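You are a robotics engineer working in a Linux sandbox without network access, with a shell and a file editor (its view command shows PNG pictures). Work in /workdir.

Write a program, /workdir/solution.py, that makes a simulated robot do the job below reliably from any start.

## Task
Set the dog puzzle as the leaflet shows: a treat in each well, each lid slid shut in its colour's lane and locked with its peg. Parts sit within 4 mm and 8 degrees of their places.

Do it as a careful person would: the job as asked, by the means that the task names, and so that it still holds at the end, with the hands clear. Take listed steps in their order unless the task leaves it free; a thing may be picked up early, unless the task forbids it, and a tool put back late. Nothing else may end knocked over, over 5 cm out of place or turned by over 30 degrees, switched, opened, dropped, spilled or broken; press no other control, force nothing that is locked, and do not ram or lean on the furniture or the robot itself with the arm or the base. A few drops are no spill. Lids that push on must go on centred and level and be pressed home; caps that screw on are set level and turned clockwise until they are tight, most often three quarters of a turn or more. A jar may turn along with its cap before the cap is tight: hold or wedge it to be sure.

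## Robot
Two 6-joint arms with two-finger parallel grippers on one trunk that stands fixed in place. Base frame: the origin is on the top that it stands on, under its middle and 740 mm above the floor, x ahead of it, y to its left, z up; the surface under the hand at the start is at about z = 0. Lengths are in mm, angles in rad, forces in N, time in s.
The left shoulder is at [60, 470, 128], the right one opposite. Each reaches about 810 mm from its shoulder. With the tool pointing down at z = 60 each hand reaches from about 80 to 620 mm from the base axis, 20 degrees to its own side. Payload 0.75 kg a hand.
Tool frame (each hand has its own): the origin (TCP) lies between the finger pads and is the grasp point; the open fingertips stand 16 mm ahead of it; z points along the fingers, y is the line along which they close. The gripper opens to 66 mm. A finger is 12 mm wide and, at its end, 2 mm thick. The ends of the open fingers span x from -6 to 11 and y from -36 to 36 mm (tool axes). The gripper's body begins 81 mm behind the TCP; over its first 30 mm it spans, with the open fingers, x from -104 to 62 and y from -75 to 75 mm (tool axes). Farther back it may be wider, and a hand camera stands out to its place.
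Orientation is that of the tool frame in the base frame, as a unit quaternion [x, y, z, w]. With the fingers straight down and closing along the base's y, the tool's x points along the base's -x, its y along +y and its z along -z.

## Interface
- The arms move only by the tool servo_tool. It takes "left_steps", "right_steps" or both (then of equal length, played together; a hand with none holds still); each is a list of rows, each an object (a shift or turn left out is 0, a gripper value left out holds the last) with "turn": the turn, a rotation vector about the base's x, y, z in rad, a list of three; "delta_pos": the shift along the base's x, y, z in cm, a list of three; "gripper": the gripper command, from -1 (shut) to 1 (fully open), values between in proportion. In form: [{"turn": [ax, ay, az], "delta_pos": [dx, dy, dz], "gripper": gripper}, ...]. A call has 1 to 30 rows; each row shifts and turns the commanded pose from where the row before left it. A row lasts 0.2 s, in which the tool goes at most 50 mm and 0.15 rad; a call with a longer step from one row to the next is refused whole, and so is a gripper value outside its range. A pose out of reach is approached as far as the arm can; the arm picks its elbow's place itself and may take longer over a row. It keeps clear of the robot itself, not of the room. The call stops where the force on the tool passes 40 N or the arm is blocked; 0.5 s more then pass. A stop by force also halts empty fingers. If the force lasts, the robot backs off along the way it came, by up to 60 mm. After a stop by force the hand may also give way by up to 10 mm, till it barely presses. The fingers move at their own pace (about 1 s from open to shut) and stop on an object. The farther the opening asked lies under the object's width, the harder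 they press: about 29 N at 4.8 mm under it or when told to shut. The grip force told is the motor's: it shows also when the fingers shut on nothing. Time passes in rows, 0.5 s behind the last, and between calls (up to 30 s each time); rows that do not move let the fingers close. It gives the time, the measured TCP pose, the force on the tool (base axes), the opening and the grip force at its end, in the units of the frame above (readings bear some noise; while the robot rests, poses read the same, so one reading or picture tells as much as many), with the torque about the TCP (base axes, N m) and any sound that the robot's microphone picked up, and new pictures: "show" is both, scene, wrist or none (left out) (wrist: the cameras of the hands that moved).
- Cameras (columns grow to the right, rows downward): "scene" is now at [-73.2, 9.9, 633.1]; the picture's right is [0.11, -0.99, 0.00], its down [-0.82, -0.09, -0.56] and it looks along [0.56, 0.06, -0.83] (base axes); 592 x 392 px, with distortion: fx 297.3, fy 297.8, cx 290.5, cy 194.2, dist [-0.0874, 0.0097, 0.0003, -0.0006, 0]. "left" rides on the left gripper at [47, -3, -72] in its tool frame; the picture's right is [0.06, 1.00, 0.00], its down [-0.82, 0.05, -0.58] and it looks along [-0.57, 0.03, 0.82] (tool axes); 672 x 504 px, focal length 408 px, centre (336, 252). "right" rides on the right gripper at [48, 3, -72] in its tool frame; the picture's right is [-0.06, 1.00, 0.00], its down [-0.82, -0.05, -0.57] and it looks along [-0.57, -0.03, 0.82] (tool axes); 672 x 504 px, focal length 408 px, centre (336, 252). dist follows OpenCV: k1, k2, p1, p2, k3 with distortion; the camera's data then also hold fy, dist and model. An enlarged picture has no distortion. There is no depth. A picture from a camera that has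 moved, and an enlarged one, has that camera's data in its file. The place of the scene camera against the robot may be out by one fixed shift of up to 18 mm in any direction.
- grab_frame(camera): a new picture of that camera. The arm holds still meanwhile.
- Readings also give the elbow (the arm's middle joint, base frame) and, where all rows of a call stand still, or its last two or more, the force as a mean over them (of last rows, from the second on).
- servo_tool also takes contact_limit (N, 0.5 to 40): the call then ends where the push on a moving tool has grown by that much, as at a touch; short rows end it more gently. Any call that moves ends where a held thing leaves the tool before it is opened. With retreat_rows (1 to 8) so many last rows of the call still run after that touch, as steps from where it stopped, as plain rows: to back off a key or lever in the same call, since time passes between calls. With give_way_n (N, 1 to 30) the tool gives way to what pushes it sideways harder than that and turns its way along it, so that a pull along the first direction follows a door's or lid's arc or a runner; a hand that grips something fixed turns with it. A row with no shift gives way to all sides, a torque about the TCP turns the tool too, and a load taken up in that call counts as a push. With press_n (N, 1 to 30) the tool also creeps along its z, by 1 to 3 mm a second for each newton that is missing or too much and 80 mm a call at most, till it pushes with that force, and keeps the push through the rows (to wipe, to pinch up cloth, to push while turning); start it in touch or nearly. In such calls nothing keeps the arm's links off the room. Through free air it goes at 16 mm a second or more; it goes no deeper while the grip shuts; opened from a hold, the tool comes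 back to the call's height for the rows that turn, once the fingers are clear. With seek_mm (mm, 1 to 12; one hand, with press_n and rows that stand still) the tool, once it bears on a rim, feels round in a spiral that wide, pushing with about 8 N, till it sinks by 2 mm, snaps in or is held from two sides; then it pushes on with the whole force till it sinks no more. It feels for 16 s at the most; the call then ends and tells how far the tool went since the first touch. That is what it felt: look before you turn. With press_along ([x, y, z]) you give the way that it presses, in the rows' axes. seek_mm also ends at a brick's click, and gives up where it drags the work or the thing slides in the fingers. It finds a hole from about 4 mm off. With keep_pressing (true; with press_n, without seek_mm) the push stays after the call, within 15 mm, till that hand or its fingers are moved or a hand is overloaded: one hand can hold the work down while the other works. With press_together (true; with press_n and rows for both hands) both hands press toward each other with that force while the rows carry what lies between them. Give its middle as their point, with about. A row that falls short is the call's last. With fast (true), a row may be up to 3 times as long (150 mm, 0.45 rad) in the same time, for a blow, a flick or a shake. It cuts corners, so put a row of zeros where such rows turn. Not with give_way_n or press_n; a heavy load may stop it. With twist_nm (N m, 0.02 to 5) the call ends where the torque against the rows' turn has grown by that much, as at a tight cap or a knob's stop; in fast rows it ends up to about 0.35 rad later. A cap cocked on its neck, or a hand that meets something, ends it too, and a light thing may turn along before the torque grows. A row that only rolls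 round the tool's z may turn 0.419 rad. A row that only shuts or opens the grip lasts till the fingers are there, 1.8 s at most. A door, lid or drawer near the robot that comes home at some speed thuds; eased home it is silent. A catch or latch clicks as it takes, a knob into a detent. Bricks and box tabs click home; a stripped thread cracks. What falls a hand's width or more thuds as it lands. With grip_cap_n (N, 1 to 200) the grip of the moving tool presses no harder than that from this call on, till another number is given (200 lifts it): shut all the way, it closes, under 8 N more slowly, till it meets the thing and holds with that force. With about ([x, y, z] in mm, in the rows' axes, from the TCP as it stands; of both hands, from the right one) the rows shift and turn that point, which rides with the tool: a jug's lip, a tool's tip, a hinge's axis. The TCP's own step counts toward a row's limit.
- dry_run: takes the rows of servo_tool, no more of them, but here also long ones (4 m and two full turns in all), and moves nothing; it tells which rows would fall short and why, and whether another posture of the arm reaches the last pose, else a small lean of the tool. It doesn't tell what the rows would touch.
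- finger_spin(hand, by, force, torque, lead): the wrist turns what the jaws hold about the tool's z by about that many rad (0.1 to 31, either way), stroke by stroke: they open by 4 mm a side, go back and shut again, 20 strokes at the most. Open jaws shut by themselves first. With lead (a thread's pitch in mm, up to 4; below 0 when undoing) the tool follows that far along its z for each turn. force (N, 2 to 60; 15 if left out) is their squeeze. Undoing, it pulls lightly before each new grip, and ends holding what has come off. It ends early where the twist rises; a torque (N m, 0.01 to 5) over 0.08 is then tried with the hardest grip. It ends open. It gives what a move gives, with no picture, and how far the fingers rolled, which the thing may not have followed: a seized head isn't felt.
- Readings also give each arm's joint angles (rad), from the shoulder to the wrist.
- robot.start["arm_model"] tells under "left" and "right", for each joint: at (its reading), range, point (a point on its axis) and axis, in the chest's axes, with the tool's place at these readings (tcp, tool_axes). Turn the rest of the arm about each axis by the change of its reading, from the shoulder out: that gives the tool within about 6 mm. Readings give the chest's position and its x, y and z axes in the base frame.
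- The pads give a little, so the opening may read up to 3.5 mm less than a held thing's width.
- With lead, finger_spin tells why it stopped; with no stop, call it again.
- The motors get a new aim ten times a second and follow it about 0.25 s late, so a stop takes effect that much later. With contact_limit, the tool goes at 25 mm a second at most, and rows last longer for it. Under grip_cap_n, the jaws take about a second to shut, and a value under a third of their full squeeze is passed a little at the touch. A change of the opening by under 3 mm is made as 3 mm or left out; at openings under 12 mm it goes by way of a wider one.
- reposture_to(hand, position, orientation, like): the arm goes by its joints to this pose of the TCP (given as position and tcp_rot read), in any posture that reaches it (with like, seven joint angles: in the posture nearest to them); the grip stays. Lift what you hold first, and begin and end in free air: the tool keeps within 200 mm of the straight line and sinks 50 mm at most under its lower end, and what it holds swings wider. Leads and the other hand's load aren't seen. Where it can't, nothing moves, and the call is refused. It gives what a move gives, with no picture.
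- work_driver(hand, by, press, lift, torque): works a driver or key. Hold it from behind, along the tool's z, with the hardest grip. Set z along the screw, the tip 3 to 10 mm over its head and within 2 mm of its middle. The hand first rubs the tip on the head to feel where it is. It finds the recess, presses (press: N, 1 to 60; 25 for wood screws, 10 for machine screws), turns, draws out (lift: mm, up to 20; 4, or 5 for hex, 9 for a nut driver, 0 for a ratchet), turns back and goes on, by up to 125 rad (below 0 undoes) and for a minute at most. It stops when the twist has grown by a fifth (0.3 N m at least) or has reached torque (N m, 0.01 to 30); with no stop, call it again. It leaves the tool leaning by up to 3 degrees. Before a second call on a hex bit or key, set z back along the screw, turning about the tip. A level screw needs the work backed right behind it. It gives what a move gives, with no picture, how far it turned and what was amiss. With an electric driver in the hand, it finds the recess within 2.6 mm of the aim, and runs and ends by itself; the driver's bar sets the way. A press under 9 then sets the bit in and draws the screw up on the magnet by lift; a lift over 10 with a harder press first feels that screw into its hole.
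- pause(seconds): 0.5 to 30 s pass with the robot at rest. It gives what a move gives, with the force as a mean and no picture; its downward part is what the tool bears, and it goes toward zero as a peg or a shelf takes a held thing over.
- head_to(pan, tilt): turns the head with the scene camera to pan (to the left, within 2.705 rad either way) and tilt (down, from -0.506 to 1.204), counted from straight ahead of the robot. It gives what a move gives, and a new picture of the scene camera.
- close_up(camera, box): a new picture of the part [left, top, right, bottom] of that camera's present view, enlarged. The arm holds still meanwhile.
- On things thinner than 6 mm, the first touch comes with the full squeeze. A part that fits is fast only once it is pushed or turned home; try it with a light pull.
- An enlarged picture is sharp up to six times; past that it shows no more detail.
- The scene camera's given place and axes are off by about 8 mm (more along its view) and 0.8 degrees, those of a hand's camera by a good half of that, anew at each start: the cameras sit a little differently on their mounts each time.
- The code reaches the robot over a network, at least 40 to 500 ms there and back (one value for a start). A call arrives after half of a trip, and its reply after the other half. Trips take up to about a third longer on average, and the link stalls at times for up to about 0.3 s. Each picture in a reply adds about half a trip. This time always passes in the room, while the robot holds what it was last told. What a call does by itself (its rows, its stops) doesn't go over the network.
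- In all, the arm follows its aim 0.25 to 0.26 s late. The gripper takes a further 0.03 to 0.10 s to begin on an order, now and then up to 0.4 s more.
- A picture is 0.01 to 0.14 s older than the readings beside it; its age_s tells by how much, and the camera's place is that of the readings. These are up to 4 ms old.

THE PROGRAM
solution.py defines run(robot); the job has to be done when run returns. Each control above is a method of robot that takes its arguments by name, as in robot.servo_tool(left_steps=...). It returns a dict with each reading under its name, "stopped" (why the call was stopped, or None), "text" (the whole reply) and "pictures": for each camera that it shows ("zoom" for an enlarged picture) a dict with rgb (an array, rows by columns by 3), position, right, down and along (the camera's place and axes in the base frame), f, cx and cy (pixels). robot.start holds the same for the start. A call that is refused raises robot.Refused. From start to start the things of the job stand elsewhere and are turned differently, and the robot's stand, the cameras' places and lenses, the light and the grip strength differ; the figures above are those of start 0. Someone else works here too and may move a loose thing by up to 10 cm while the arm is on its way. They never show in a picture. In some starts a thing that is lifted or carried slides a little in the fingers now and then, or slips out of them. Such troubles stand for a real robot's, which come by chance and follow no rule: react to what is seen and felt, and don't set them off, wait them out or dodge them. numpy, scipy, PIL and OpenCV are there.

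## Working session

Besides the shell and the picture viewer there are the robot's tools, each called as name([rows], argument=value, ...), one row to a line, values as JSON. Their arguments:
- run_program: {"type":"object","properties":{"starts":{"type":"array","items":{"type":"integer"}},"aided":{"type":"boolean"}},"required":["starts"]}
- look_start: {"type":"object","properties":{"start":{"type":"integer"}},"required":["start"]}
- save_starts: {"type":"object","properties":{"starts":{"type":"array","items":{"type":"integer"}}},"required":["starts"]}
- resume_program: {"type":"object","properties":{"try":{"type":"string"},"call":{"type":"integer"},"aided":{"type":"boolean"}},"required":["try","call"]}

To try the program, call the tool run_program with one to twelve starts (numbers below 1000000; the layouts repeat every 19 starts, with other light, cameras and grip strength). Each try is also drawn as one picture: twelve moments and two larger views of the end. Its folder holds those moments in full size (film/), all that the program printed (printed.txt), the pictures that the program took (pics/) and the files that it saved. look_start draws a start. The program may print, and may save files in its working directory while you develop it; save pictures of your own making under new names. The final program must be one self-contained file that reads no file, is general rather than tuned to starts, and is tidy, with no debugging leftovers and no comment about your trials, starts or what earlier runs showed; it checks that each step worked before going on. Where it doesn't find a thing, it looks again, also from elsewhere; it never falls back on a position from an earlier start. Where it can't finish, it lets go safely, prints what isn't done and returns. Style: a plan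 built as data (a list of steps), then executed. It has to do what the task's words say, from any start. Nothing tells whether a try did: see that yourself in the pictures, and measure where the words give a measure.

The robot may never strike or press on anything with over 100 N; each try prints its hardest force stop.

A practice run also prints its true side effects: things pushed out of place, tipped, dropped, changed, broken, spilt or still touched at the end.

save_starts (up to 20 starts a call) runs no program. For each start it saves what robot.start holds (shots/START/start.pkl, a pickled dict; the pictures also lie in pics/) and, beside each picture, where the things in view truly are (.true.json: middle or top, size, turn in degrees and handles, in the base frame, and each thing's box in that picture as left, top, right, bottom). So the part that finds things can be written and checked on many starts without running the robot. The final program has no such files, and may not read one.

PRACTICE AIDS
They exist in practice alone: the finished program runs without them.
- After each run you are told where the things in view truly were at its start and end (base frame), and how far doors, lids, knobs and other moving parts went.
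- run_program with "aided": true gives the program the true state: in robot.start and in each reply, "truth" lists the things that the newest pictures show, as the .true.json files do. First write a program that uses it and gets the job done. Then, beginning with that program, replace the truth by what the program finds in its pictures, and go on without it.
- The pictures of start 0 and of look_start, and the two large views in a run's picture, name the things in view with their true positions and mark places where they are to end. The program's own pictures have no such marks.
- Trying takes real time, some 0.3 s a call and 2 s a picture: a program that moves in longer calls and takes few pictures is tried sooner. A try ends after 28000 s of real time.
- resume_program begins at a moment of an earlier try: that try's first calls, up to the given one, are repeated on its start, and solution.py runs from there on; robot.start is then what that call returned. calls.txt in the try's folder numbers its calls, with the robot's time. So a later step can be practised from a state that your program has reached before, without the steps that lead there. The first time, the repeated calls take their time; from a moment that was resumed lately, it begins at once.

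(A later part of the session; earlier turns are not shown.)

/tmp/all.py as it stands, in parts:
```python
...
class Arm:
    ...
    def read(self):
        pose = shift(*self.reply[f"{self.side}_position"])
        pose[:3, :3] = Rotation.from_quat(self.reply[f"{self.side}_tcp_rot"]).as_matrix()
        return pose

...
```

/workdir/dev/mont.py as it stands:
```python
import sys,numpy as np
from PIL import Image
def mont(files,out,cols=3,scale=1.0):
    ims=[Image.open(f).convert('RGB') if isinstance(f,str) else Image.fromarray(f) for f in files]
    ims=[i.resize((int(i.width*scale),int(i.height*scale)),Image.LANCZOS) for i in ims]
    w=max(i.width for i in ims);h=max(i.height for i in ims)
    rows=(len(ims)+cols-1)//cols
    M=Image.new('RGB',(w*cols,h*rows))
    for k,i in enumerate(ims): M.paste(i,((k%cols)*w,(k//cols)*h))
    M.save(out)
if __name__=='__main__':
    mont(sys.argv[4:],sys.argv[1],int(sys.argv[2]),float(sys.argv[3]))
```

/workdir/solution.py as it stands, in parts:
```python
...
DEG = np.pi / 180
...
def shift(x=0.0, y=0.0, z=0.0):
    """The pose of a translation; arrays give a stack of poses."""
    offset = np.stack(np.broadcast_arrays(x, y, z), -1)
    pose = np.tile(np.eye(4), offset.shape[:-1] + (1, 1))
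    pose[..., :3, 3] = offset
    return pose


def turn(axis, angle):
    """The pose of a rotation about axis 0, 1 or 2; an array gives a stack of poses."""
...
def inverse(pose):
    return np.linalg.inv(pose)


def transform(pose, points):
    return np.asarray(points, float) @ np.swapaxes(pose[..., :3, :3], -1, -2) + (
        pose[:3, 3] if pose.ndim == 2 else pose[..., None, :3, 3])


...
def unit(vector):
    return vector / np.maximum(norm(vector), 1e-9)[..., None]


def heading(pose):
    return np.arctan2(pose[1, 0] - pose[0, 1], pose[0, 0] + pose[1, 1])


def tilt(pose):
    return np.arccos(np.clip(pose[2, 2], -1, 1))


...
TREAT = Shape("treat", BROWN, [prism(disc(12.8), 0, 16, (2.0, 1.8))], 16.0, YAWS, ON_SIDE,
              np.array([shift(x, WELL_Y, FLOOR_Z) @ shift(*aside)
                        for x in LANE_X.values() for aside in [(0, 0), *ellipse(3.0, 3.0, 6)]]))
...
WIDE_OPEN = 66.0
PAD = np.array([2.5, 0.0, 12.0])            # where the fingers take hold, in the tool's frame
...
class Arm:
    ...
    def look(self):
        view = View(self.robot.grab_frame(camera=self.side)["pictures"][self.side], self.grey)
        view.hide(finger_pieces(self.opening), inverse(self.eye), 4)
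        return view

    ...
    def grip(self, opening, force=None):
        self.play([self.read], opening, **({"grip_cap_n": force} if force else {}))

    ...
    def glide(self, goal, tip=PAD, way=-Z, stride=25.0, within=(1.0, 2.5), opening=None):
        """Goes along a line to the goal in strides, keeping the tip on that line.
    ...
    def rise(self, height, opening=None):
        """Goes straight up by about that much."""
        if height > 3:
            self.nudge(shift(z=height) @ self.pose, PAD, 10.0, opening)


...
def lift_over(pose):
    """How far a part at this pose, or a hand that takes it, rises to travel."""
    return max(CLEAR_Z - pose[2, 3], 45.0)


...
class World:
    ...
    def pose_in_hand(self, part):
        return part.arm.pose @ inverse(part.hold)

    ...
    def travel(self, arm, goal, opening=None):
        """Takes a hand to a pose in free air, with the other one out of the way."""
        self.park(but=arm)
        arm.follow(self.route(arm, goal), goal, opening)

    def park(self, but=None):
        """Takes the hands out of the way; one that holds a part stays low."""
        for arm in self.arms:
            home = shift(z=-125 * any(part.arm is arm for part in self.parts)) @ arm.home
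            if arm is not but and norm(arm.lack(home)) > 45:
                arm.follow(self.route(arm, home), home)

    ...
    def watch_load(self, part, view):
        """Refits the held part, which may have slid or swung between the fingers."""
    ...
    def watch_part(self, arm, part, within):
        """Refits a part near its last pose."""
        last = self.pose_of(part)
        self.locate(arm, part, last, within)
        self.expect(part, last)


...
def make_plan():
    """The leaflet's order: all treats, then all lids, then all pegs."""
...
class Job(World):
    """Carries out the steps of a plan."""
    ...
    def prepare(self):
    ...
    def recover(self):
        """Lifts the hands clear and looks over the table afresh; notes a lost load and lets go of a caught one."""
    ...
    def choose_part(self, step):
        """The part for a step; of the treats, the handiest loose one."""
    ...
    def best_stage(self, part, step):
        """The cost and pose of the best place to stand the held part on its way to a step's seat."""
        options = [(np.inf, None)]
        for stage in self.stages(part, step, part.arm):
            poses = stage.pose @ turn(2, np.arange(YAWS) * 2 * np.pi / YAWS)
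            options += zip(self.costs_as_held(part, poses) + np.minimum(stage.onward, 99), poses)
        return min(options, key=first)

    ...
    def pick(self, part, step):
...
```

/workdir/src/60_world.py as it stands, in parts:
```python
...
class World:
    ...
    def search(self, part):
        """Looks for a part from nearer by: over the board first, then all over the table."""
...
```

```bash
cd /workdir; cat > dev/treat_stats.py <<'E'
import re,sys,glob,numpy as np
LX=np.array([-112.5,-37.5,37.5,112.5])
rows=[]
for f in sorted(sum([glob.glob(f'runs/{r}_*/dbg.txt') for r in sys.argv[1:]],[])):
    L=open(f).read().split('\n'); intreat=False
    for i,l in enumerate(L):
        if 'STEP' in l: intreat='put a treat' in l; ins=False; gl=[]; load=None; rel=False
        if not intreat: continue
        if 'insert' in l: ins=True
        if ins and 'glide' in l and not rel: gl.append(l)
        if ins and ' load ' in l and not rel: load=l
        if ins and 'grip' in l: rel=True
        if ins and rel and ' part ' in l and 'seat' in l:
            s=[float(x) for x in re.search(r'seat \(([^)]*)\)',l).group(1).split()]
            t=re.search(r'true\(([^)]*)\)',l); t=[float(x) for x in t.group(1).split()] if t else None
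            lx=LX[np.abs(LX-s[0]).argmin()]
            g=re.findall(r'\(([^)]*)\)',gl[-1].split(' z')[0])[-1].split()[:3]
            pad=re.search(r'pad \(([^)]*)\) lean (\S+) side (\S+) .* t(\S+)',load)
            rows.append((f.split('/')[1],s[0]-lx,s[1]-48.1,s[2],g,pad.groups(),l.split('part')[1].split('seat')[0], None if t is None else (round(t[0]-lx,1),round(t[1]-48.1,1))))
            ins=False
d=np.array([[r[1],r[2]] for r in rows]); n=np.hypot(*d.T)
print(len(rows),'mean',d.mean(0),'sd',d.std(0),'pct',np.percentile(n,[50,75,90,95,100]))
for r,k in sorted(zip(rows,n),key=lambda x:-x[1])[:22]: print(r[0],'%.1f'%k,'(%.1f %.1f %.1f)'%r[1:4],*r[4:])
E
python dev/treat_stats.py 019 020 021
```

```text
120 mean [ 0.04666667 -0.07083333] sd [0.86051664 0.65946896] pct [0.70710678 1.12356935 1.72055185 1.90674544 4.93963561]
020_start117 4.9 (4.6 1.8 2.8) ['-0.3', '-0.3', '1.3'] ('-0.5 0.1 12.7', '-0.2', '0.7', '1.2')  52/122 81/114  None
020_start118 3.0 (-2.7 1.3 10.0) ['0.4', '-0.8', '-0.2'] ('-0.2 0.0 10.3', '0.5', '0.8', '1.3')  58/125 60/113  None
021_start120 2.5 (-1.6 -1.9 10.0) ['0.8', '-0.5', '0.8'] ('0.4 -0.1 12.8', '0.5', '0.0', '1.3')  53/115 51/107  None
021_start122 2.1 (2.1 0.0 10.0) ['-0.6', '-0.5', '-0.4'] ('0.1 -0.0 11.3', '1.1', '-0.2', '0.6')  66/116 66/116  None
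021_start120 2.0 (1.8 -0.9 10.1) ['0.7', '0.4', '1.4'] ('-0.5 -0.5 11.7', '9.7', '-0.4', '0.5')  65/122 81/122  None
020_start112 2.0 (-1.5 1.3 10.0) ['0.7', '-0.3', '-0.9'] ('-0.4 -0.1 10.9', '-8.8', '0.6', '1.2')  53/98 53/98  None
019_start109 1.9 (0.1 -1.9 10.1) ['0.5', '-0.2', '-1.0'] ('-0.7 -0.5 11.2', '0.4', '0.5', '0.6')  86/125 86/125  None
021_start125 1.9 (0.0 1.9 10.0) ['-0.8', '-0.4', '-1.1'] ('-2.1 -1.2 11.3', '-8.7', '-0.2', '0.2')  77/104  None
021_start122 1.9 (-1.8 0.6 10.0) ['0.5', '0.0', '1.0'] ('-0.5 -0.1 10.1', '-8.8', '0.4', '1.1')  49/101 49/100  None
020_start107 1.8 (-1.8 -0.2 10.0) ['-0.6', '0.5', '-0.8'] ('0.0 0.1 11.9', '0.9', '-0.6', '0.5')  64/125 72/122  None
021_start120 1.8 (1.5 -1.0 10.0) ['0.6', '-0.5', '-0.3'] ('-1.5 0.3 11.9', '0.9', '-0.7', '0.3')  65/134 67/134  None
021_start126 1.8 (-1.8 0.0 10.1) ['-0.5', '0.3', '0.5'] ('-2.1 -1.3 12.9', '-17.9', '-0.5', '0.6')  72/100 38/108 74/99  None
020_start114 1.7 (-0.2 -1.7 10.0) ['-0.1', '-0.1', '0.0'] ('0.4 0.5 12.6', '-9.6', '0.3', '0.9')  54/112 56/112  None
020_start111 1.6 (1.1 1.2 10.0) ['0.4', '-0.8', '2.1'] ('-0.8 1.2 8.6', '1.4', '0.7', '0.8')  58/126 72/125  None
020_start102 1.6 (1.5 0.5 10.0) ['0.4', '-0.6', '1.0'] ('-0.2 0.6 10.8', '-18.9', '-0.1', '0.7')  62/87 66/87  None
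021_start124 1.6 (1.5 0.5 10.1) ['-0.4', '0.8', '-0.8'] ('-0.9 -0.4 11.7', '-9.2', '0.0', '0.8')  73/121 85/117  None
020_start114 1.5 (1.3 -0.8 10.0) ['0.4', '0.6', '0.0'] ('-0.1 -0.2 12.2', '1.2', '-0.1', '0.4')  54/115 57/115  None
021_start128 1.4 (1.4 0.1 10.1) ['0.1', '0.8', '2.0'] ('-0.4 -0.6 14.5', '-9.0', '-0.1', '1.2')  91/107  None
020_start118 1.4 (-0.5 -1.3 10.0) ['0.7', '0.5', '-0.4'] ('-1.1 0.6 10.7', '0.7', '0.8', '0.6')  73/122 76/122  None
020_start112 1.4 (-0.4 -1.3 10.2) ['0.2', '-0.3', '-1.0'] ('-0.1 0.1 8.9', '0.5', '0.7', '0.0')  117/133  None
019_start104 1.3 (1.2 -0.4 10.0) ['0.7', '-0.2', '-0.4'] ('0.1 -0.2 11.5', '-0.2', '-0.1', '0.9')  69/107 69/107  None
021_start120 1.3 (0.6 -1.1 10.0) ['0.6', '-0.2', '-1.0'] ('-0.5 -0.5 10.7', '0.7', '0.8', '0.2')  63/134 64/134  None
```

```bash
cd /workdir; ls runs/031_start511 runs/031_start511/pics | head -50; sed -n 50,100p runs/031_start511/calls.txt | cut -c1-200
```

```text
runs/031_start511:
calls.txt
film
film.png
pics
printed.txt
solution.py

runs/031_start511/pics:
000_left.json
000_left.png
000_right.json
000_right.png
000_scene.json
000_scene.png
004_left.json
004_left.png
005_right.json
005_right.png
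006_scene.json
006_scene.png
007_zoom.json
007_zoom.png
008_scene.json
008_scene.png
009_zoom.json
009_zoom.png
012_left.json
012_left.png
015_left.json
015_left.png
019_left.json
019_left.png
025_left.json
025_left.png
030_right.json
030_right.png
034_right.json
034_right.png
040_right.json
040_right.png
043_right.json
043_right.png
046_scene.json
046_scene.png
047_zoom.json
047_zoom.png
048_scene.json
048_scene.png
051_right.json
50 166.6 s servo_tool
51 167.2 s grab_frame
52 174.7 s servo_tool
53 179.7 s servo_tool
54 180.2 s grab_frame
55 182.0 s servo_tool
56 184.2 s servo_tool
57 185.8 s servo_tool
58 186.3 s grab_frame
59 188.7 s servo_tool
60 190.8 s servo_tool
61 192.9 s servo_tool
62 194.5 s servo_tool
63 196.2 s servo_tool
64 198.3 s servo_tool
65 200.0 s servo_tool
66 200.4 s grab_frame
67 208.1 s servo_tool
68 208.6 s grab_frame
69 210.7 s servo_tool
70 213.2 s servo_tool
71 215.1 s servo_tool
72 216.6 s servo_tool
73 217.2 s grab_frame
74 218.9 s servo_tool
75 220.8 s servo_tool
76 222.2 s servo_tool
77 224.5 s servo_tool
78 227.3 s servo_tool
79 227.8 s grab_frame
80 235.2 s servo_tool
81 235.7 s grab_frame
82 237.5 s servo_tool
83 239.5 s servo_tool
84 241.0 s servo_tool
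85 242.4 s servo_tool
86 242.9 s grab_frame
87 245.2 s servo_tool
88 247.3 s servo_tool
89 249.3 s servo_tool
90 250.8 s servo_tool
91 252.8 s servo_tool
92 254.4 s servo_tool
93 254.9 s grab_frame
94 263.9 s servo_tool
95 267.3 s servo_tool
96 267.7 s grab_frame
97 271.4 s servo_tool
98 273.6 s servo_tool
99 275.4 s servo_tool
100 276.9 s servo_tool
```

```bash
cd /workdir; cat src/60_world.py
```

```text
# ---------------------------------------------------------------- what is where

HEAD_POSES = [(0.08, 1.06), (0.7, 1.05), (-0.6, 1.05), (0.08, 0.85)]
SEAT_SPREAD = {"treat": spread([0.01, 0.01, 0.1], [4, 4, 0.3]), "lid": spread([0.01, 0.01, 0.03], [1, 5, 0.5]),
               "peg": spread([0.02, 0.02, 0.05], [1, 1, 5], shift(z=DECK_Z - FLOOR_Z))}
# The least merit of a fit that counts; a treat is shaded in its well and mirrored in its dish.
SEAT_MERIT = {"treat": 0.42, "lid": 0.55, "peg": 0.65}
LOOSE_MERIT = {"treat": 0.5, "lid": 0.55, "peg": 0.55}
# How far a close look at the board slants toward the wells, first and second: a lid shows its front, a peg its height.
SLANTS = {"treat": (0, 15 * DEG), "lid": (12 * DEG, 35 * DEG), "peg": (-35 * DEG, 35 * DEG)}


@dataclass(eq=False)
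class Part:
    """A part is loose at a pose, set at a seat in the board's frame, held, or not found."""
    shape: Shape
    pose: np.ndarray = None
    seat: np.ndarray = None
    arm: Arm = None
    hold: np.ndarray = None     # the pose of the tool that holds it, in the part's frame
    troubles: int = 0           # how often no way to take it was found
    searches: int = 0           # how often it was missed
    place: np.ndarray = None    # where it was last known to be
    askew: bool = False         # a lid that may ride on a rail, which hardly shows from above


class World:
    """What the cameras have shown of the table, and the moves that keep clear of it."""

    def __init__(self, robot):
        self.robot = robot
        self.arms = [Arm(robot, side) for side in ("left", "right")]
        self.parts = [Part(shape) for shape in [TREAT] * 4 + [*LIDS.values(), *PEGS.values()]]
        self.grey = grey_of(robot.start["pictures"]["scene"])
        self.head_error = np.eye(4)
        self.board = self.leaflet = self.dish = None
        self.decoys = []            # places where a closer look did not find what the scene camera had suggested

    def pose_of(self, part):
        return part.pose if part.seat is None else self.board @ part.seat

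    def pose_in_hand(self, part):
        return part.arm.pose @ inverse(part.hold)

    def load(self):
        return next((part for part in self.parts if part.arm), None)

    def floor(self, point):
        """The height of what a loose part would rest on at a point."""
        return DECK_Z + 4 if (np.abs(transform(inverse(self.board), point)[:2]) < BOARD_HALF).all() else 0.0

    def solids(self, but=None):
        """All that a hand has to keep clear of."""
        solids = [solid(column, np.eye(4), 12) for column in MAST]
        solids += [solid(column, shift(*arm.kinematics.shoulder[:2]), 5) for arm in self.arms for column in SHOULDER]
        if self.leaflet is not None:
            solids.append(solid(LEAFLET, self.leaflet, 14))
        if self.board is not None:
            solids.append(solid(np.minimum(BOARD_CORNERS, [np.inf, np.inf, DECK_Z - 4]), self.board, 2))
            solids += [solid(grid(*box.T), self.board, 1) for box in BOARD.boxes]
        for part in self.parts:
            if part is not but and self.pose_of(part) is not None:
                margin = 6 if part.seat is None else 2
                solids += [solid(piece, self.pose_of(part), margin) for piece in part.shape.pieces]
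        return solids

    # moves

    def route(self, arm, goal):
        balls, load = hand_balls(WIDE_OPEN), self.load()
        if load and load.arm is arm:
            balls = np.vstack([balls, np.pad(transform(inverse(load.hold), load.shape.corners[::3]), ((0, 0), (0, 1)))])
        return find_route(arm, goal, balls, self.solids())

    def travel(self, arm, goal, opening=None):
        """Takes a hand to a pose in free air, with the other one out of the way."""
        self.park(but=arm)
        arm.follow(self.route(arm, goal), goal, opening)

    def park(self, but=None):
        """Takes the hands out of the way; one that holds a part stays low."""
        for arm in self.arms:
            home = shift(z=-125 * any(part.arm is arm for part in self.parts)) @ arm.home
            if arm is not but and norm(arm.lack(home)) > 45:
                arm.follow(self.route(arm, home), home)

    # the scene camera

    def scene(self, head_pose):
        self.park()
        view = View(self.robot.head_to(pan=head_pose[0], tilt=head_pose[1])["pictures"]["scene"], self.grey)
        return view, view.read @ self.head_error

    def enlarged(self, view, camera, points):
        pixels = view.project(transform(inverse(camera), points))
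        box = np.r_[np.maximum(pixels.min(0) - 14, 0), np.minimum(pixels.max(0) + 14, view.size)]
        return View(self.robot.close_up(camera="scene", box=box.astype(int).tolist())["pictures"]["zoom"], self.grey)

    def sight_board(self, uncertainty):
        """Finds board and leaflet with the scene camera; gives its read pose and the board's pose before it."""
        for head_pose in HEAD_POSES:
            view, camera = self.scene(head_pose)
            leaflet = spot_leaflet(view, camera)
            if leaflet is not None:
                self.leaflet = leaflet
                view.hide([LEAFLET], inverse(camera) @ leaflet, 1)
            rough = spot_board(view, camera)
            if rough is None:
                continue
            zoom, fits = self.enlarged(view, camera, transform(rough, BOARD_CORNERS)), []
            for pose in inverse(camera) @ rough @ turn(2, np.array([0, np.pi])):
                prior = Prior(pose, spread([uncertainty * DEG] * 2 + [0.1], [30, 30, 15 * uncertainty]))
                trials = [shift(*depth * uncertainty * unit(pose[:3, 3])) @ pose @ turn(2, yaw * DEG)
                          for yaw, depth in grid(np.arange(-8, 9, 2), [-28, 0, 28])]
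                fits.append(fit_board(zoom, prior, trials, 80))
            fit = max(fits, key=lambda fit: fit.matched)
            if fit.share > 0.3:
                return view.read, fit.pose
        raise Setback("the board is not in sight")

    def find_board(self):
        read, seen = self.sight_board(0.3)
        self.board = levelled(read @ self.head_error @ seen, 0)

    def hide_known(self, view, camera, but=None):
        """Masks the leaflet and the parts whose places are known, as far as they could hide or mimic another."""
        sight = inverse(camera)
        if self.leaflet is not None:
            view.hide([LEAFLET], sight @ self.leaflet, 0)
        for part in self.parts:
            sunk = part.shape is TREAT and part.seat is not None and but and but.shape is not TREAT
            if part is not but and self.pose_of(part) is not None and not sunk:
                view.hide(part.shape.pieces, sight @ self.pose_of(part), 1 + int(view.focal / 150))

    def doubt(self, shape, pose):
        """Counts against a patch of colour that may lie beyond the table's side, or that has misled before."""
        misled = sum(other is shape and norm(pose[:2, 3] - place) < 25 for other, place in self.decoys)
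        return 0.3 * misled + np.clip(0.004 * (abs(pose[1, 3]) - 500), 0, 0.3)

    def spot(self, view, camera, missing, tumbled):
        """Gives the missing parts the best of the patches of their colours."""
        self.hide_known(view, camera)
        for colour in sorted({part.shape.colour for part in missing}):
            sideways = tumbled and colour != TREAT.colour
            while wanted := {part.shape: part for part in missing if part.pose is None and part.shape.colour == colour}:
                options = [(score - self.doubt(shape, pose), pose, part) for shape, part in wanted.items()
                           for score, pose in spot_parts(view, camera, shape, self.floor, sideways)]
                score, pose, part = max(options, key=first, default=(0, None, None))
                if score < 0.3:
                    break
                part.pose = pose
                view.hide(part.shape.pieces, inverse(camera) @ pose, 1 + int(view.focal / 150))

    def find_parts(self, tumbled):
        """Looks for all loose parts with the scene camera, turning the head for those that it misses."""
        loose = [part for part in self.parts if part.seat is None and not part.arm]
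        for part in loose:
            part.pose = None
        for head_pose in HEAD_POSES:
            if missing := [part for part in loose if part.pose is None]:
                self.spot(*self.scene(head_pose), missing, tumbled)
                tumbled = True
        treats = [part.pose for part in loose if part.shape is TREAT and part.pose is not None]
        if len(treats) > (0 if self.dish is None else 3):
            self.dish = np.mean(treats, 0)[:2, 3]

    # the hands' cameras

    def aim_at(self, spot, distance, gaze=-6 * Z):
        """Takes the hand that suits best to where its camera looks at a spot; gives that arm, or None.

        gaze is the way that it should look, and the longer, the more that matters.
        """
        options = []
        for arm in self.arms:
            tools = viewpoints(arm, [spot], distance, self.solids(), 20)
            way = np.abs(arm.joints_for(tools) - arm.joints_for(arm.pose)).max(-1, initial=0)
            sights = unit(spot - (tools @ arm.eye)[:, :3, 3])
            costs = posture_cost(arm, tools) + mishap_cost(arm, tools) - sights @ gaze + way
            options += [(cost, arm, tool) for cost, tool in zip(costs, tools)]
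        _, arm, tool = min(options, key=first, default=(0, None, None))
        if arm:
            self.travel(arm, tool, WIDE_OPEN)
        return arm

    def search(self, part):
        """Looks for a part from nearer by: over the board first, then all over the table."""
        spots = [transform(self.board, [x, 25, DECK_Z]) for x in (-75, 75)]
        middle = spots[0] if part.place is None else part.place
        spots.sort(key=lambda spot: norm(spot - middle))
        if part.searches < 2:
            table = grid([40, 220, 400, 560], np.arange(-450, 451, 180), [0])
            spots += sorted(table, key=lambda spot: norm(spot - middle))
        part.searches += 1
        for spot in spots:
            arm = self.aim_at(spot, 200 if spot[2] else 270)
            if arm and self.locate(arm, part, shift(*spot), 130 if spot[2] else 220):
                return
        raise Setback(f"the {part.shape} is nowhere to be seen")

    def inspect(self, part):
        """Takes a close look at a part on the board, and another from elsewhere if that does not show it."""
        last, kind = self.pose_of(part), part.shape.kind
        for slant in SLANTS[kind]:
            gaze = -(self.board @ turn(0, slant))[:3, 2]
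            arm = self.aim_at(transform(last, part.shape.middle), 185, 14 * gaze)
            if not arm or self.locate(arm, part, last, 100 if kind == "lid" else 40):
                break
            arm.mishaps.append(arm.goal)
        self.expect(part, last)

    def calibrate_camera(self, arm):
        """Learns how a camera sits on its hand, turning the hand until the fingers show against a plain ground."""
        self.park()
        for yaw in (0.6, -0.6, 1.2, -1.2, 1.8, -1.8, 0.0):
            if arm.find_fingers():
                return
            self.travel(arm, arm.home @ turn(2, yaw), WIDE_OPEN)
        raise Setback(f"the {arm.side} hand's camera does not make out its fingers")

    def board_viewpoints(self, arm):
        """Tool poses from which a hand sees the board's middle or, if that is far away, its nearer end."""
        for xs, ys in (([-70, 0, 70], [0]), ([-130, -70, 0, 70, 130], [-50, 0, 50])):
            tools = viewpoints(arm, transform(self.board, grid(xs, ys, [DECK_Z])), 240, self.solids(), 40)
            if len(tools) >= 20:
                break
        return tools

    def sight_from(self, arm, tool):
        """The board as a hand that may not be calibrated yet sees it from a pose; None if it does not."""
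        self.travel(arm, tool, WIDE_OPEN)
        view, camera = arm.look(), arm.camera
        focus = view.on_level(camera, view.centre - [0, 60], DECK_Z)
        poses = [inverse(camera) @ about(focus, turn(2, yaw * DEG) @ shift(z=z)) @ self.board
                 for yaw, z in grid(np.arange(-15, 16, 3), [-24, -8, 8, 24])]
        expected = inverse(camera) @ self.board
        fit = fit_board(view, Prior(expected, spread(0.1, 20, inverse(expected))), poses, 100)
        return Sighting(arm, arm.kinematics.joints(arm.read), fit) if fit.matched > 130 and fit.share > 0.68 else None

    def calibrate_arms(self, first_view):
        """Learns each arm's errors from several views of the board, and the scene camera's from the same board."""
        for _ in range(2):
            read, seen = self.sight_board(1.0)
            self.board = board = levelled(read @ seen, 0)
            self.head_error = inverse(read) @ board @ inverse(seen)
        sightings, misfit = [], 0.0
        for arm in self.arms:
            own = []
            for tool in np.roll(far_apart(arm, self.board_viewpoints(arm), 7), -first_view, 0):
                if not (sighting := self.sight_from(arm, tool)):
                    continue
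                errors, pose, worse = calibrate(self.arms, sightings + own + [sighting], board)
                if worse < misfit + 45:
                    own, misfit, self.board = own + [sighting], worse, pose
                    for each in self.arms:
                        each.errors = errors[each]
                if len(own) == 4:
                    break
            if len(own) < 3:
                raise Setback(f"the {arm.side} hand's views of the board do not agree")
            sightings += own
        read, again = self.sight_board(1.0)
        if norm(difference(levelled(read @ self.head_error @ again, 0), board) * [150, 150, 150, 1, 1, 0]) > 6:
            raise Setback("the board was moved while the arms were measured against it")
        self.head_error = inverse(read) @ self.board @ inverse(again)

    def watch_board(self, arm, view, near):
        """Refits the board in a hand's picture, most exactly about a point of it."""
        sight, bare = inverse(arm.camera), view.hidden.copy()
        for part in self.parts:
            pose = self.pose_in_hand(part) if part.arm else self.pose_of(part)
            if pose is not None:
                view.hide(part.shape.pieces, sight @ pose, 4)
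        expected = sight @ levelled(self.board, 0)
        covariance = spread([0.003, 0.003, 0.03], [6, 6, 1.5], shift(*near))
        fit, *rivals = (fit_edges(view, BOARD.outline, board_rater, pose, Prior(pose, covariance), (14, 10, 7, 4, 3, 2))
                        for pose in expected @ LANE_SLIPS[:3])
        if fit.matched < 0.4 * fit.expected + 8 or any(rival.score > fit.score for rival in rivals):
            raise Setback("the board is not where it was")
        self.board, view.board, view.hidden = arm.camera @ fit.pose, fit.pose, bare

    def watch_load(self, part, view):
        """Refits the held part, which may have slid or swung between the fingers."""
        expected, pads = inverse(part.hold @ part.arm.eye), part.hold @ shift(*PAD)
        spin = 3 if 2 < part.shape.symmetry < YAWS else 8
        swing, enough = (1.2, 0.68) if part.shape is TREAT else (7, 0.8)    # a squat outline hardly shows a swing
        firm = spread(np.array([0.7, 1.2, 0.7]) * DEG, [1, 0.4, 1], pads) + spread([0, 0, 2 * DEG], 0)
        loose = spread(np.array([1.5, swing, 1.5]) * DEG, [3, 0.6, 3], pads) + spread([0, 0, spin * DEG], 0)
        fits = [fit_part(view, part.shape, [expected], covariance) for covariance in (firm, loose)]
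        if max(fit.share for fit in fits) < enough:
            slides = [pads @ shift(x, 0, z) @ turn(1, angle * DEG) @ inverse(pads)
                      for x, z, angle in grid([-4, 0, 4], [-3, 1, 6], [-15, 0, 15])]
            fits += [fit_part(view, part.shape, [expected @ slide], loose) for slide in slides]

        def rank(fit):
            """Only a pose that leaves the part between the fingers counts, and a new one has to be clearly better."""
            pad = transform(inverse(part.arm.eye @ fit.pose), PAD)
            held = (np.abs(pad - part.shape.middle) < part.shape.pieces[-1].max(0) - part.shape.middle + 2).all()
            return held * (fit.share + 0.05 * (fit is fits[0]) + 0.05 * any(fit is near for near in fits[:2]))

        fit = max(fits, key=rank)
        if rank(fit) > 0.55:
            part.hold = inverse(part.arm.eye @ fit.pose)

    def fit_seated(self, view, shape, near, within):
        """The fit of a part that sits in the board, that far around a point; None if none does."""
        distances, fits = norm((self.board @ shape.seats)[:, :2, 3] - near[:2]).round(), []
        for index in np.argsort(distances, kind="stable")[:np.sum(distances < within)]:
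            fits.append(fit_part(view, shape, [view.board @ shape.seats[index]], SEAT_SPREAD[shape.kind]))
            if fits[-1].merit > 0.7:
                break
        return best_fit(fits, SEAT_MERIT[shape.kind])

    def fit_loose(self, view, camera, shape, guess, within):
        """The fit of a part that lies anyhow, that far around a pose; None if none does."""
        spotted = spot_parts(view, camera, shape, self.floor, True, transform(guess, shape.middle), within)
        fits = []
        for pose in [guess] + [pose for score, pose in spotted[:2] if score > 0.3]:
            middle = transform(pose, shape.middle)
            turns, depth = ([0.15, 0.15, 0.2], 5) if self.floor(middle) else ([0.005, 0.005, 0.2], 3)
            covariance = spread(turns, [10, 10, depth], inverse(pose) @ shift(*middle))
            fits.append(fit_part(view, shape, [inverse(camera) @ pose], covariance))
        return best_fit(fits, LOOSE_MERIT[shape.kind])

    def locate(self, arm, part, guess, within):
        """Looks for a part that is not held, that far around a pose; tells whether it is there."""
        view, shape, near = arm.look(), part.shape, transform(guess, part.shape.middle)
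        on_board = self.floor(near) > 0
        if on_board:
            self.watch_board(arm, view, transform(inverse(self.board), near))
        self.hide_known(view, arm.camera, but=part)
        fit = self.fit_seated(view, shape, near, within) if on_board else None
        if not fit or (fit.merit < 0.7 and shape is not TREAT):
            loose = self.fit_loose(view, arm.camera, shape, guess, within)
            fit = loose if loose and (not fit or loose.merit > fit.merit + 0.2) else fit
        part.pose, part.seat = arm.camera @ fit.pose if fit else None, None
        return fit is not None

    def expect(self, part, last):
        """Gives up the step if a look did not find the part near its last pose."""
        part.place = last[:3, 3]
        if self.pose_of(part) is None:
            self.decoys.append((part.shape, last[:2, 3]))
            raise Setback(f"the {part.shape} is not where it was")

    def watch_part(self, arm, part, within):
        """Refits a part near its last pose."""
        last = self.pose_of(part)
        self.locate(arm, part, last, within)
        self.expect(part, last)
```

```bash
cd /workdir; ls runs/031_start511/pics | grep png | sed -n 18,34p | tr '\n' ' '; python dev/mont.py dev/m.png 2 1.0 runs/031_start511/pics/066_*.png runs/031_start511/pics/068_*.png runs/031_start511/pics/073_*.png runs/031_start511/pics/079_*.png
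```

```text
046_scene.png 047_zoom.png 048_scene.png 051_right.png 055_right.png 061_right.png 068_right.png 072_right.png 077_right.png 086_right.png 089_right.png 094_right.png 101_right.png 104_right.png 109_right.png 117_right.png 121_right.png Traceback (most recent call last):
  File "/workdir/dev/mont.py", line 12, in <module>
    mont(sys.argv[4:],sys.argv[1],int(sys.argv[2]),float(sys.argv[3]))
    ~~~~^^^^^^^^^^^^^^^^^^^^^^^^^^^^^^^^^^^^^^^^^^^^^^^^^^^^^^^^^^^^^^
  File "/workdir/dev/mont.py", line 4, in mont
    ims=[Image.open(f).convert('RGB') if isinstance(f,str) else Image.fromarray(f) for f in files]
         ~~~~~~~~~~^^^
    fp = builtins.open(filename, "rb")
FileNotFoundError: [Errno 2] No such file or directory: 'runs/031_start511/pics/066_*.png'
```

View /workdir/dev/m.png

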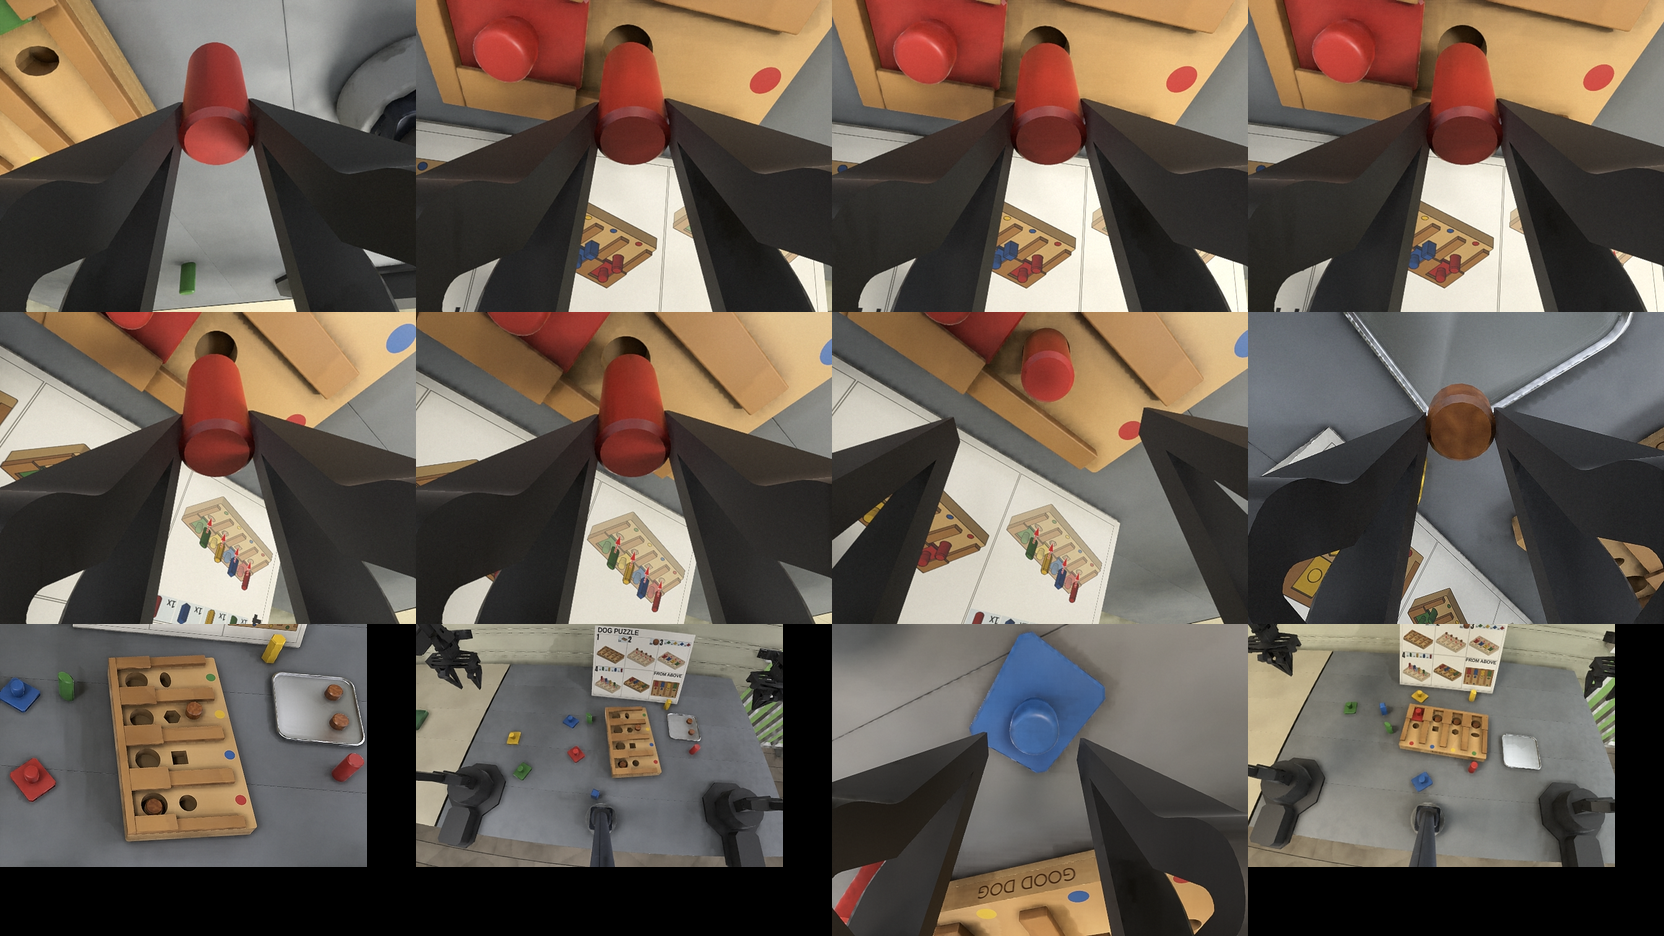

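```bash
cd /workdir; p=runs/031_start511/pics; python dev/mont.py dev/m.png 2 0.9 $p/068_right.png $p/072_right.png $p/077_right.png $p/086_right.png
```

```text
(no output)
```

View /workdir/dev/m.png

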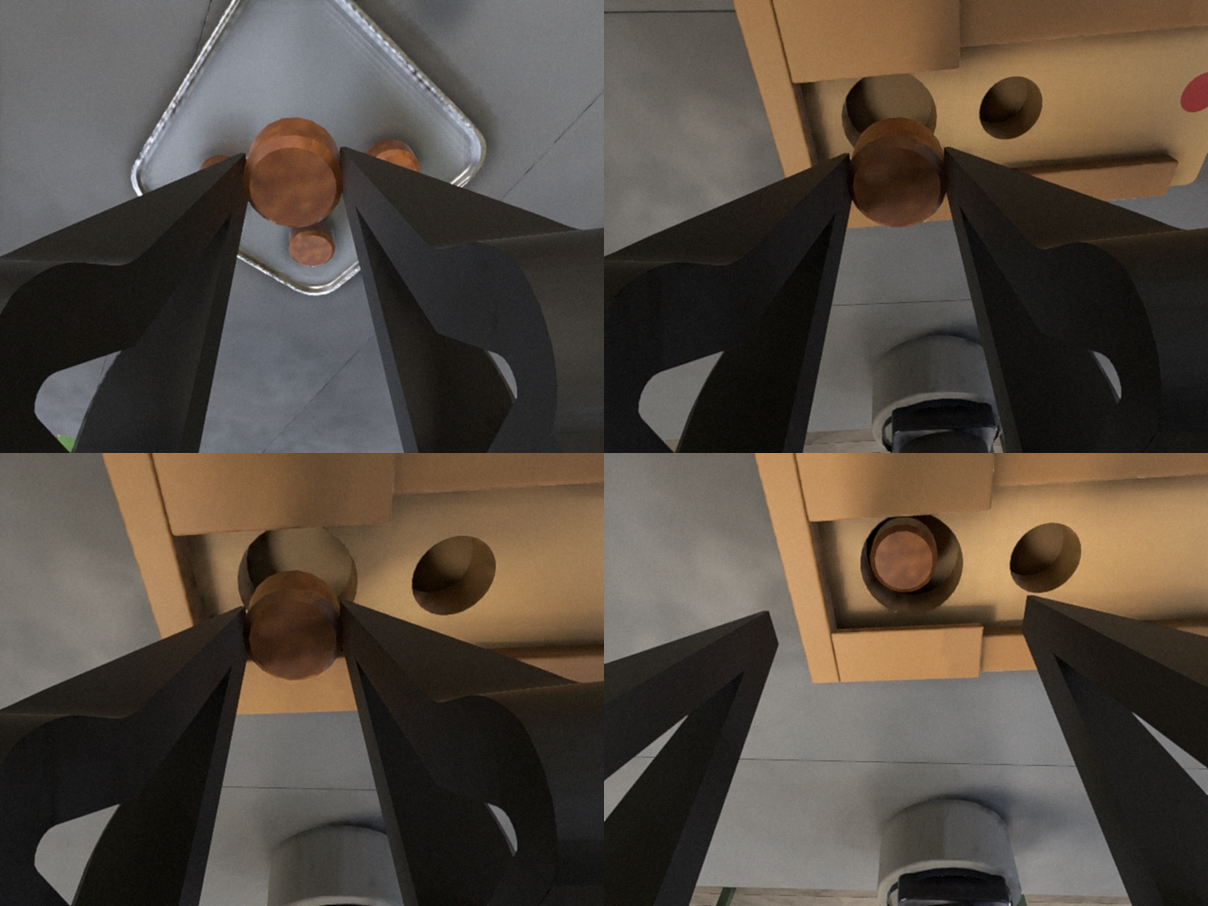

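```bash
cd /workdir; cat > dev/exp_drop.py <<'E'


def run(robot):
    job = Job(robot, make_plan()); job.prepare()
    step = job.plan[0]; part = job.choose_part(step); spot = None; out = []
    conds = [(13, 7), (13, 3.2), (8, 3.2)]
    for n in range(36):
        try:
            h, wider = conds[n % 3]
            if not part.arm: job.pick(part, step)
            arm = part.arm
            if spot is None:
                spot = job.best_stage(part, step)[1]
                job.travel(arm, shift(z=lift_over(spot)) @ spot @ part.hold)
            now = job.pose_in_hand(part)
            pose = shift(*spot[:3, 3]) @ turn(2, heading(now))
            job.travel(arm, shift(z=h + 25) @ pose @ part.hold)
            job.watch_load(part, arm.look())
            arm.glide(shift(z=h) @ pose @ part.hold, inverse(part.hold)[:3, 3], stride=8.0, within=(1.0, 2.0))
            before, tool, hold = job.pose_in_hand(part), arm.pose, part.hold
            part.arm, part.pose = None, pose
            w = arm.opening
            arm.grip(arm.opening + wider)
            drift, w2 = (arm.pose - tool)[:3, 3], arm.opening
            arm.rise(25); arm.rise(25, WIDE_OPEN)
            job.watch_part(arm, part, 30)
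            d = transform(part.pose, TREAT.middle) - transform(before, TREAT.middle)
            y = unit(tool[:3, 1] * [1, 1, 0]); x = np.cross(y, -Z)
            out.append('%d %.1f | dx %.1f dy %.1f dz %.1f | tilt %.1f pad %s w %.1f>%.1f drift %s %s' % (h, wider, d @ x, d @ y, d[2], tilt(before) / DEG, transform(hold, PAD).round(1), w, w2, drift.round(1), arm.side))
        except job.setbacks as e:
            out.append('setback %s' % e); job.recover()
            if part.pose is None and not part.arm: break
    open('drops.txt', 'w').write('\n'.join(out) + '\n')
    job.park()
E
cat src/*.py dev/exp_drop.py > solution.py
```

```text
(no output)
```

run_program(starts=[511,430])

```text
start 511: the program ran to its end; ended at 2184 s after 1143 calls; force stops 0; side effects: none; picture: runs/032_start511/film.png
truly, at the start (base frame, mm): dog puzzle board middle [341.0, -11.0, 21.0], turned 4.0 degrees; dog treat middle [307.0, -289.0, 12.0], turned -103.0 degrees; red sliding lid middle [344.0, 206.0, 16.0], turned 160.0 degrees; round peg middle [188.0, -175.0, 26.0], turned -147.0 degrees; dog treat middle [293.0, -347.0, 12.0], turned -103.0 degrees; blue sliding lid middle [430.0, 293.0, 16.0], turned 155.0 degrees; square peg middle [470.0, 158.0, 26.0], turned -74.0 degrees; dog treat middle [365.0, -303.0, 12.0], turned -103.0 degrees; yellow sliding lid middle [161.0, 322.0, 16.0], turned -23.0 degrees; six-sided peg middle [323.0, -199.0, 26.0], turned -63.0 degrees; dog treat middle [352.0, -361.0, 12.0], turned -103.0 degrees; green sliding lid middle [249.0, 345.0, 16.0], turned -12.0 degrees; oval peg middle [301.0, 129.0, 26.0], turned 121.0 degrees; treat dish middle [329.0, -325.0, 4.0], turned -103.0 degrees; leaflet middle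 [628.0, -57.0, 133.0], turned -89.0 degrees
truly, at the end (base frame, mm): dog puzzle board middle [341.0, -11.0, 21.0], turned 4.0 degrees; dog treat middle [103.0, -122.0, 8.0], turned -44.0 degrees; red sliding lid middle [344.0, 206.0, 16.0], turned 160.0 degrees; round peg middle [188.0, -175.0, 26.0], turned -147.0 degrees; dog treat middle [293.0, -347.0, 12.0], turned -103.0 degrees; blue sliding lid middle [430.0, 293.0, 16.0], turned 155.0 degrees; square peg middle [470.0, 158.0, 26.0], turned -74.0 degrees; dog treat middle [365.0, -303.0, 12.0], turned -103.0 degrees; yellow sliding lid middle [161.0, 322.0, 16.0], turned -23.0 degrees; six-sided peg middle [323.0, -199.0, 26.0], turned -63.0 degrees; dog treat middle [352.0, -361.0, 12.0], turned -103.0 degrees; green sliding lid middle [249.0, 345.0, 16.0], turned -12.0 degrees; oval peg middle [301.0, 129.0, 26.0], turned 121.0 degrees; treat dish middle [329.0, -325.0, 4.0], turned -103.0 degrees

start 430: the program ran to its end; ended at 1146 s after 932 calls; force stops 0; side effects: none; picture: runs/032_start430/film.png
truly, at the start (base frame, mm): dog puzzle board middle [172.0, 13.0, 21.0], turned 91.0 degrees; dog treat middle [301.0, -215.0, 12.0], turned -118.0 degrees; red sliding lid middle [368.0, 35.0, 16.0], turned -94.0 degrees; round peg middle [415.0, -116.0, 26.0], turned -133.0 degrees; dog treat middle [273.0, -268.0, 12.0], turned -118.0 degrees; blue sliding lid middle [130.0, 301.0, 16.0], turned -85.0 degrees; square peg middle [437.0, 180.0, 26.0], turned -43.0 degrees; dog treat middle [354.0, -243.0, 12.0], turned -118.0 degrees; yellow sliding lid middle [428.0, 350.0, 16.0], turned -24.0 degrees; six-sided peg middle [481.0, -251.0, 26.0], turned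 34.0 degrees; dog treat middle [326.0, -296.0, 12.0], turned -118.0 degrees; green sliding lid middle [332.0, 203.0, 16.0], turned -88.0 degrees; oval peg middle [309.0, 326.0, 26.0], turned -115.0 degrees; treat dish middle [313.0, -256.0, 4.0], turned -118.0 degrees; leaflet middle [668.0, 12.0, 133.0], turned -89.0 degrees
truly, at the end (base frame, mm): dog puzzle board middle [172.0, 13.0, 21.0], turned 91.0 degrees; dog treat middle [392.0, -366.0, 8.0], turned -169.0 degrees; red sliding lid middle [368.0, 35.0, 16.0], turned -94.0 degrees; round peg middle [415.0, -116.0, 26.0], turned -133.0 degrees; dog treat middle [273.0, -268.0, 12.0], turned -118.0 degrees; blue sliding lid middle [130.0, 301.0, 16.0], turned -85.0 degrees; square peg middle [437.0, 180.0, 26.0], turned -43.0 degrees; dog treat middle [354.0, -243.0, 12.0], turned -118.0 degrees; yellow sliding lid middle [428.0, 350.0, 16.0], turned -24.0 degrees; six-sided peg middle [481.0, -251.0, 26.0], turned 34.0 degrees; dog treat middle [326.0, -296.0, 12.0], turned -118.0 degrees; green sliding lid middle [332.0, 203.0, 16.0], turned -88.0 degrees; oval peg middle [309.0, 326.0, 26.0], turned -115.0 degrees; treat dish middle [313.0, -256.0, 4.0], turned -118.0 degrees
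```

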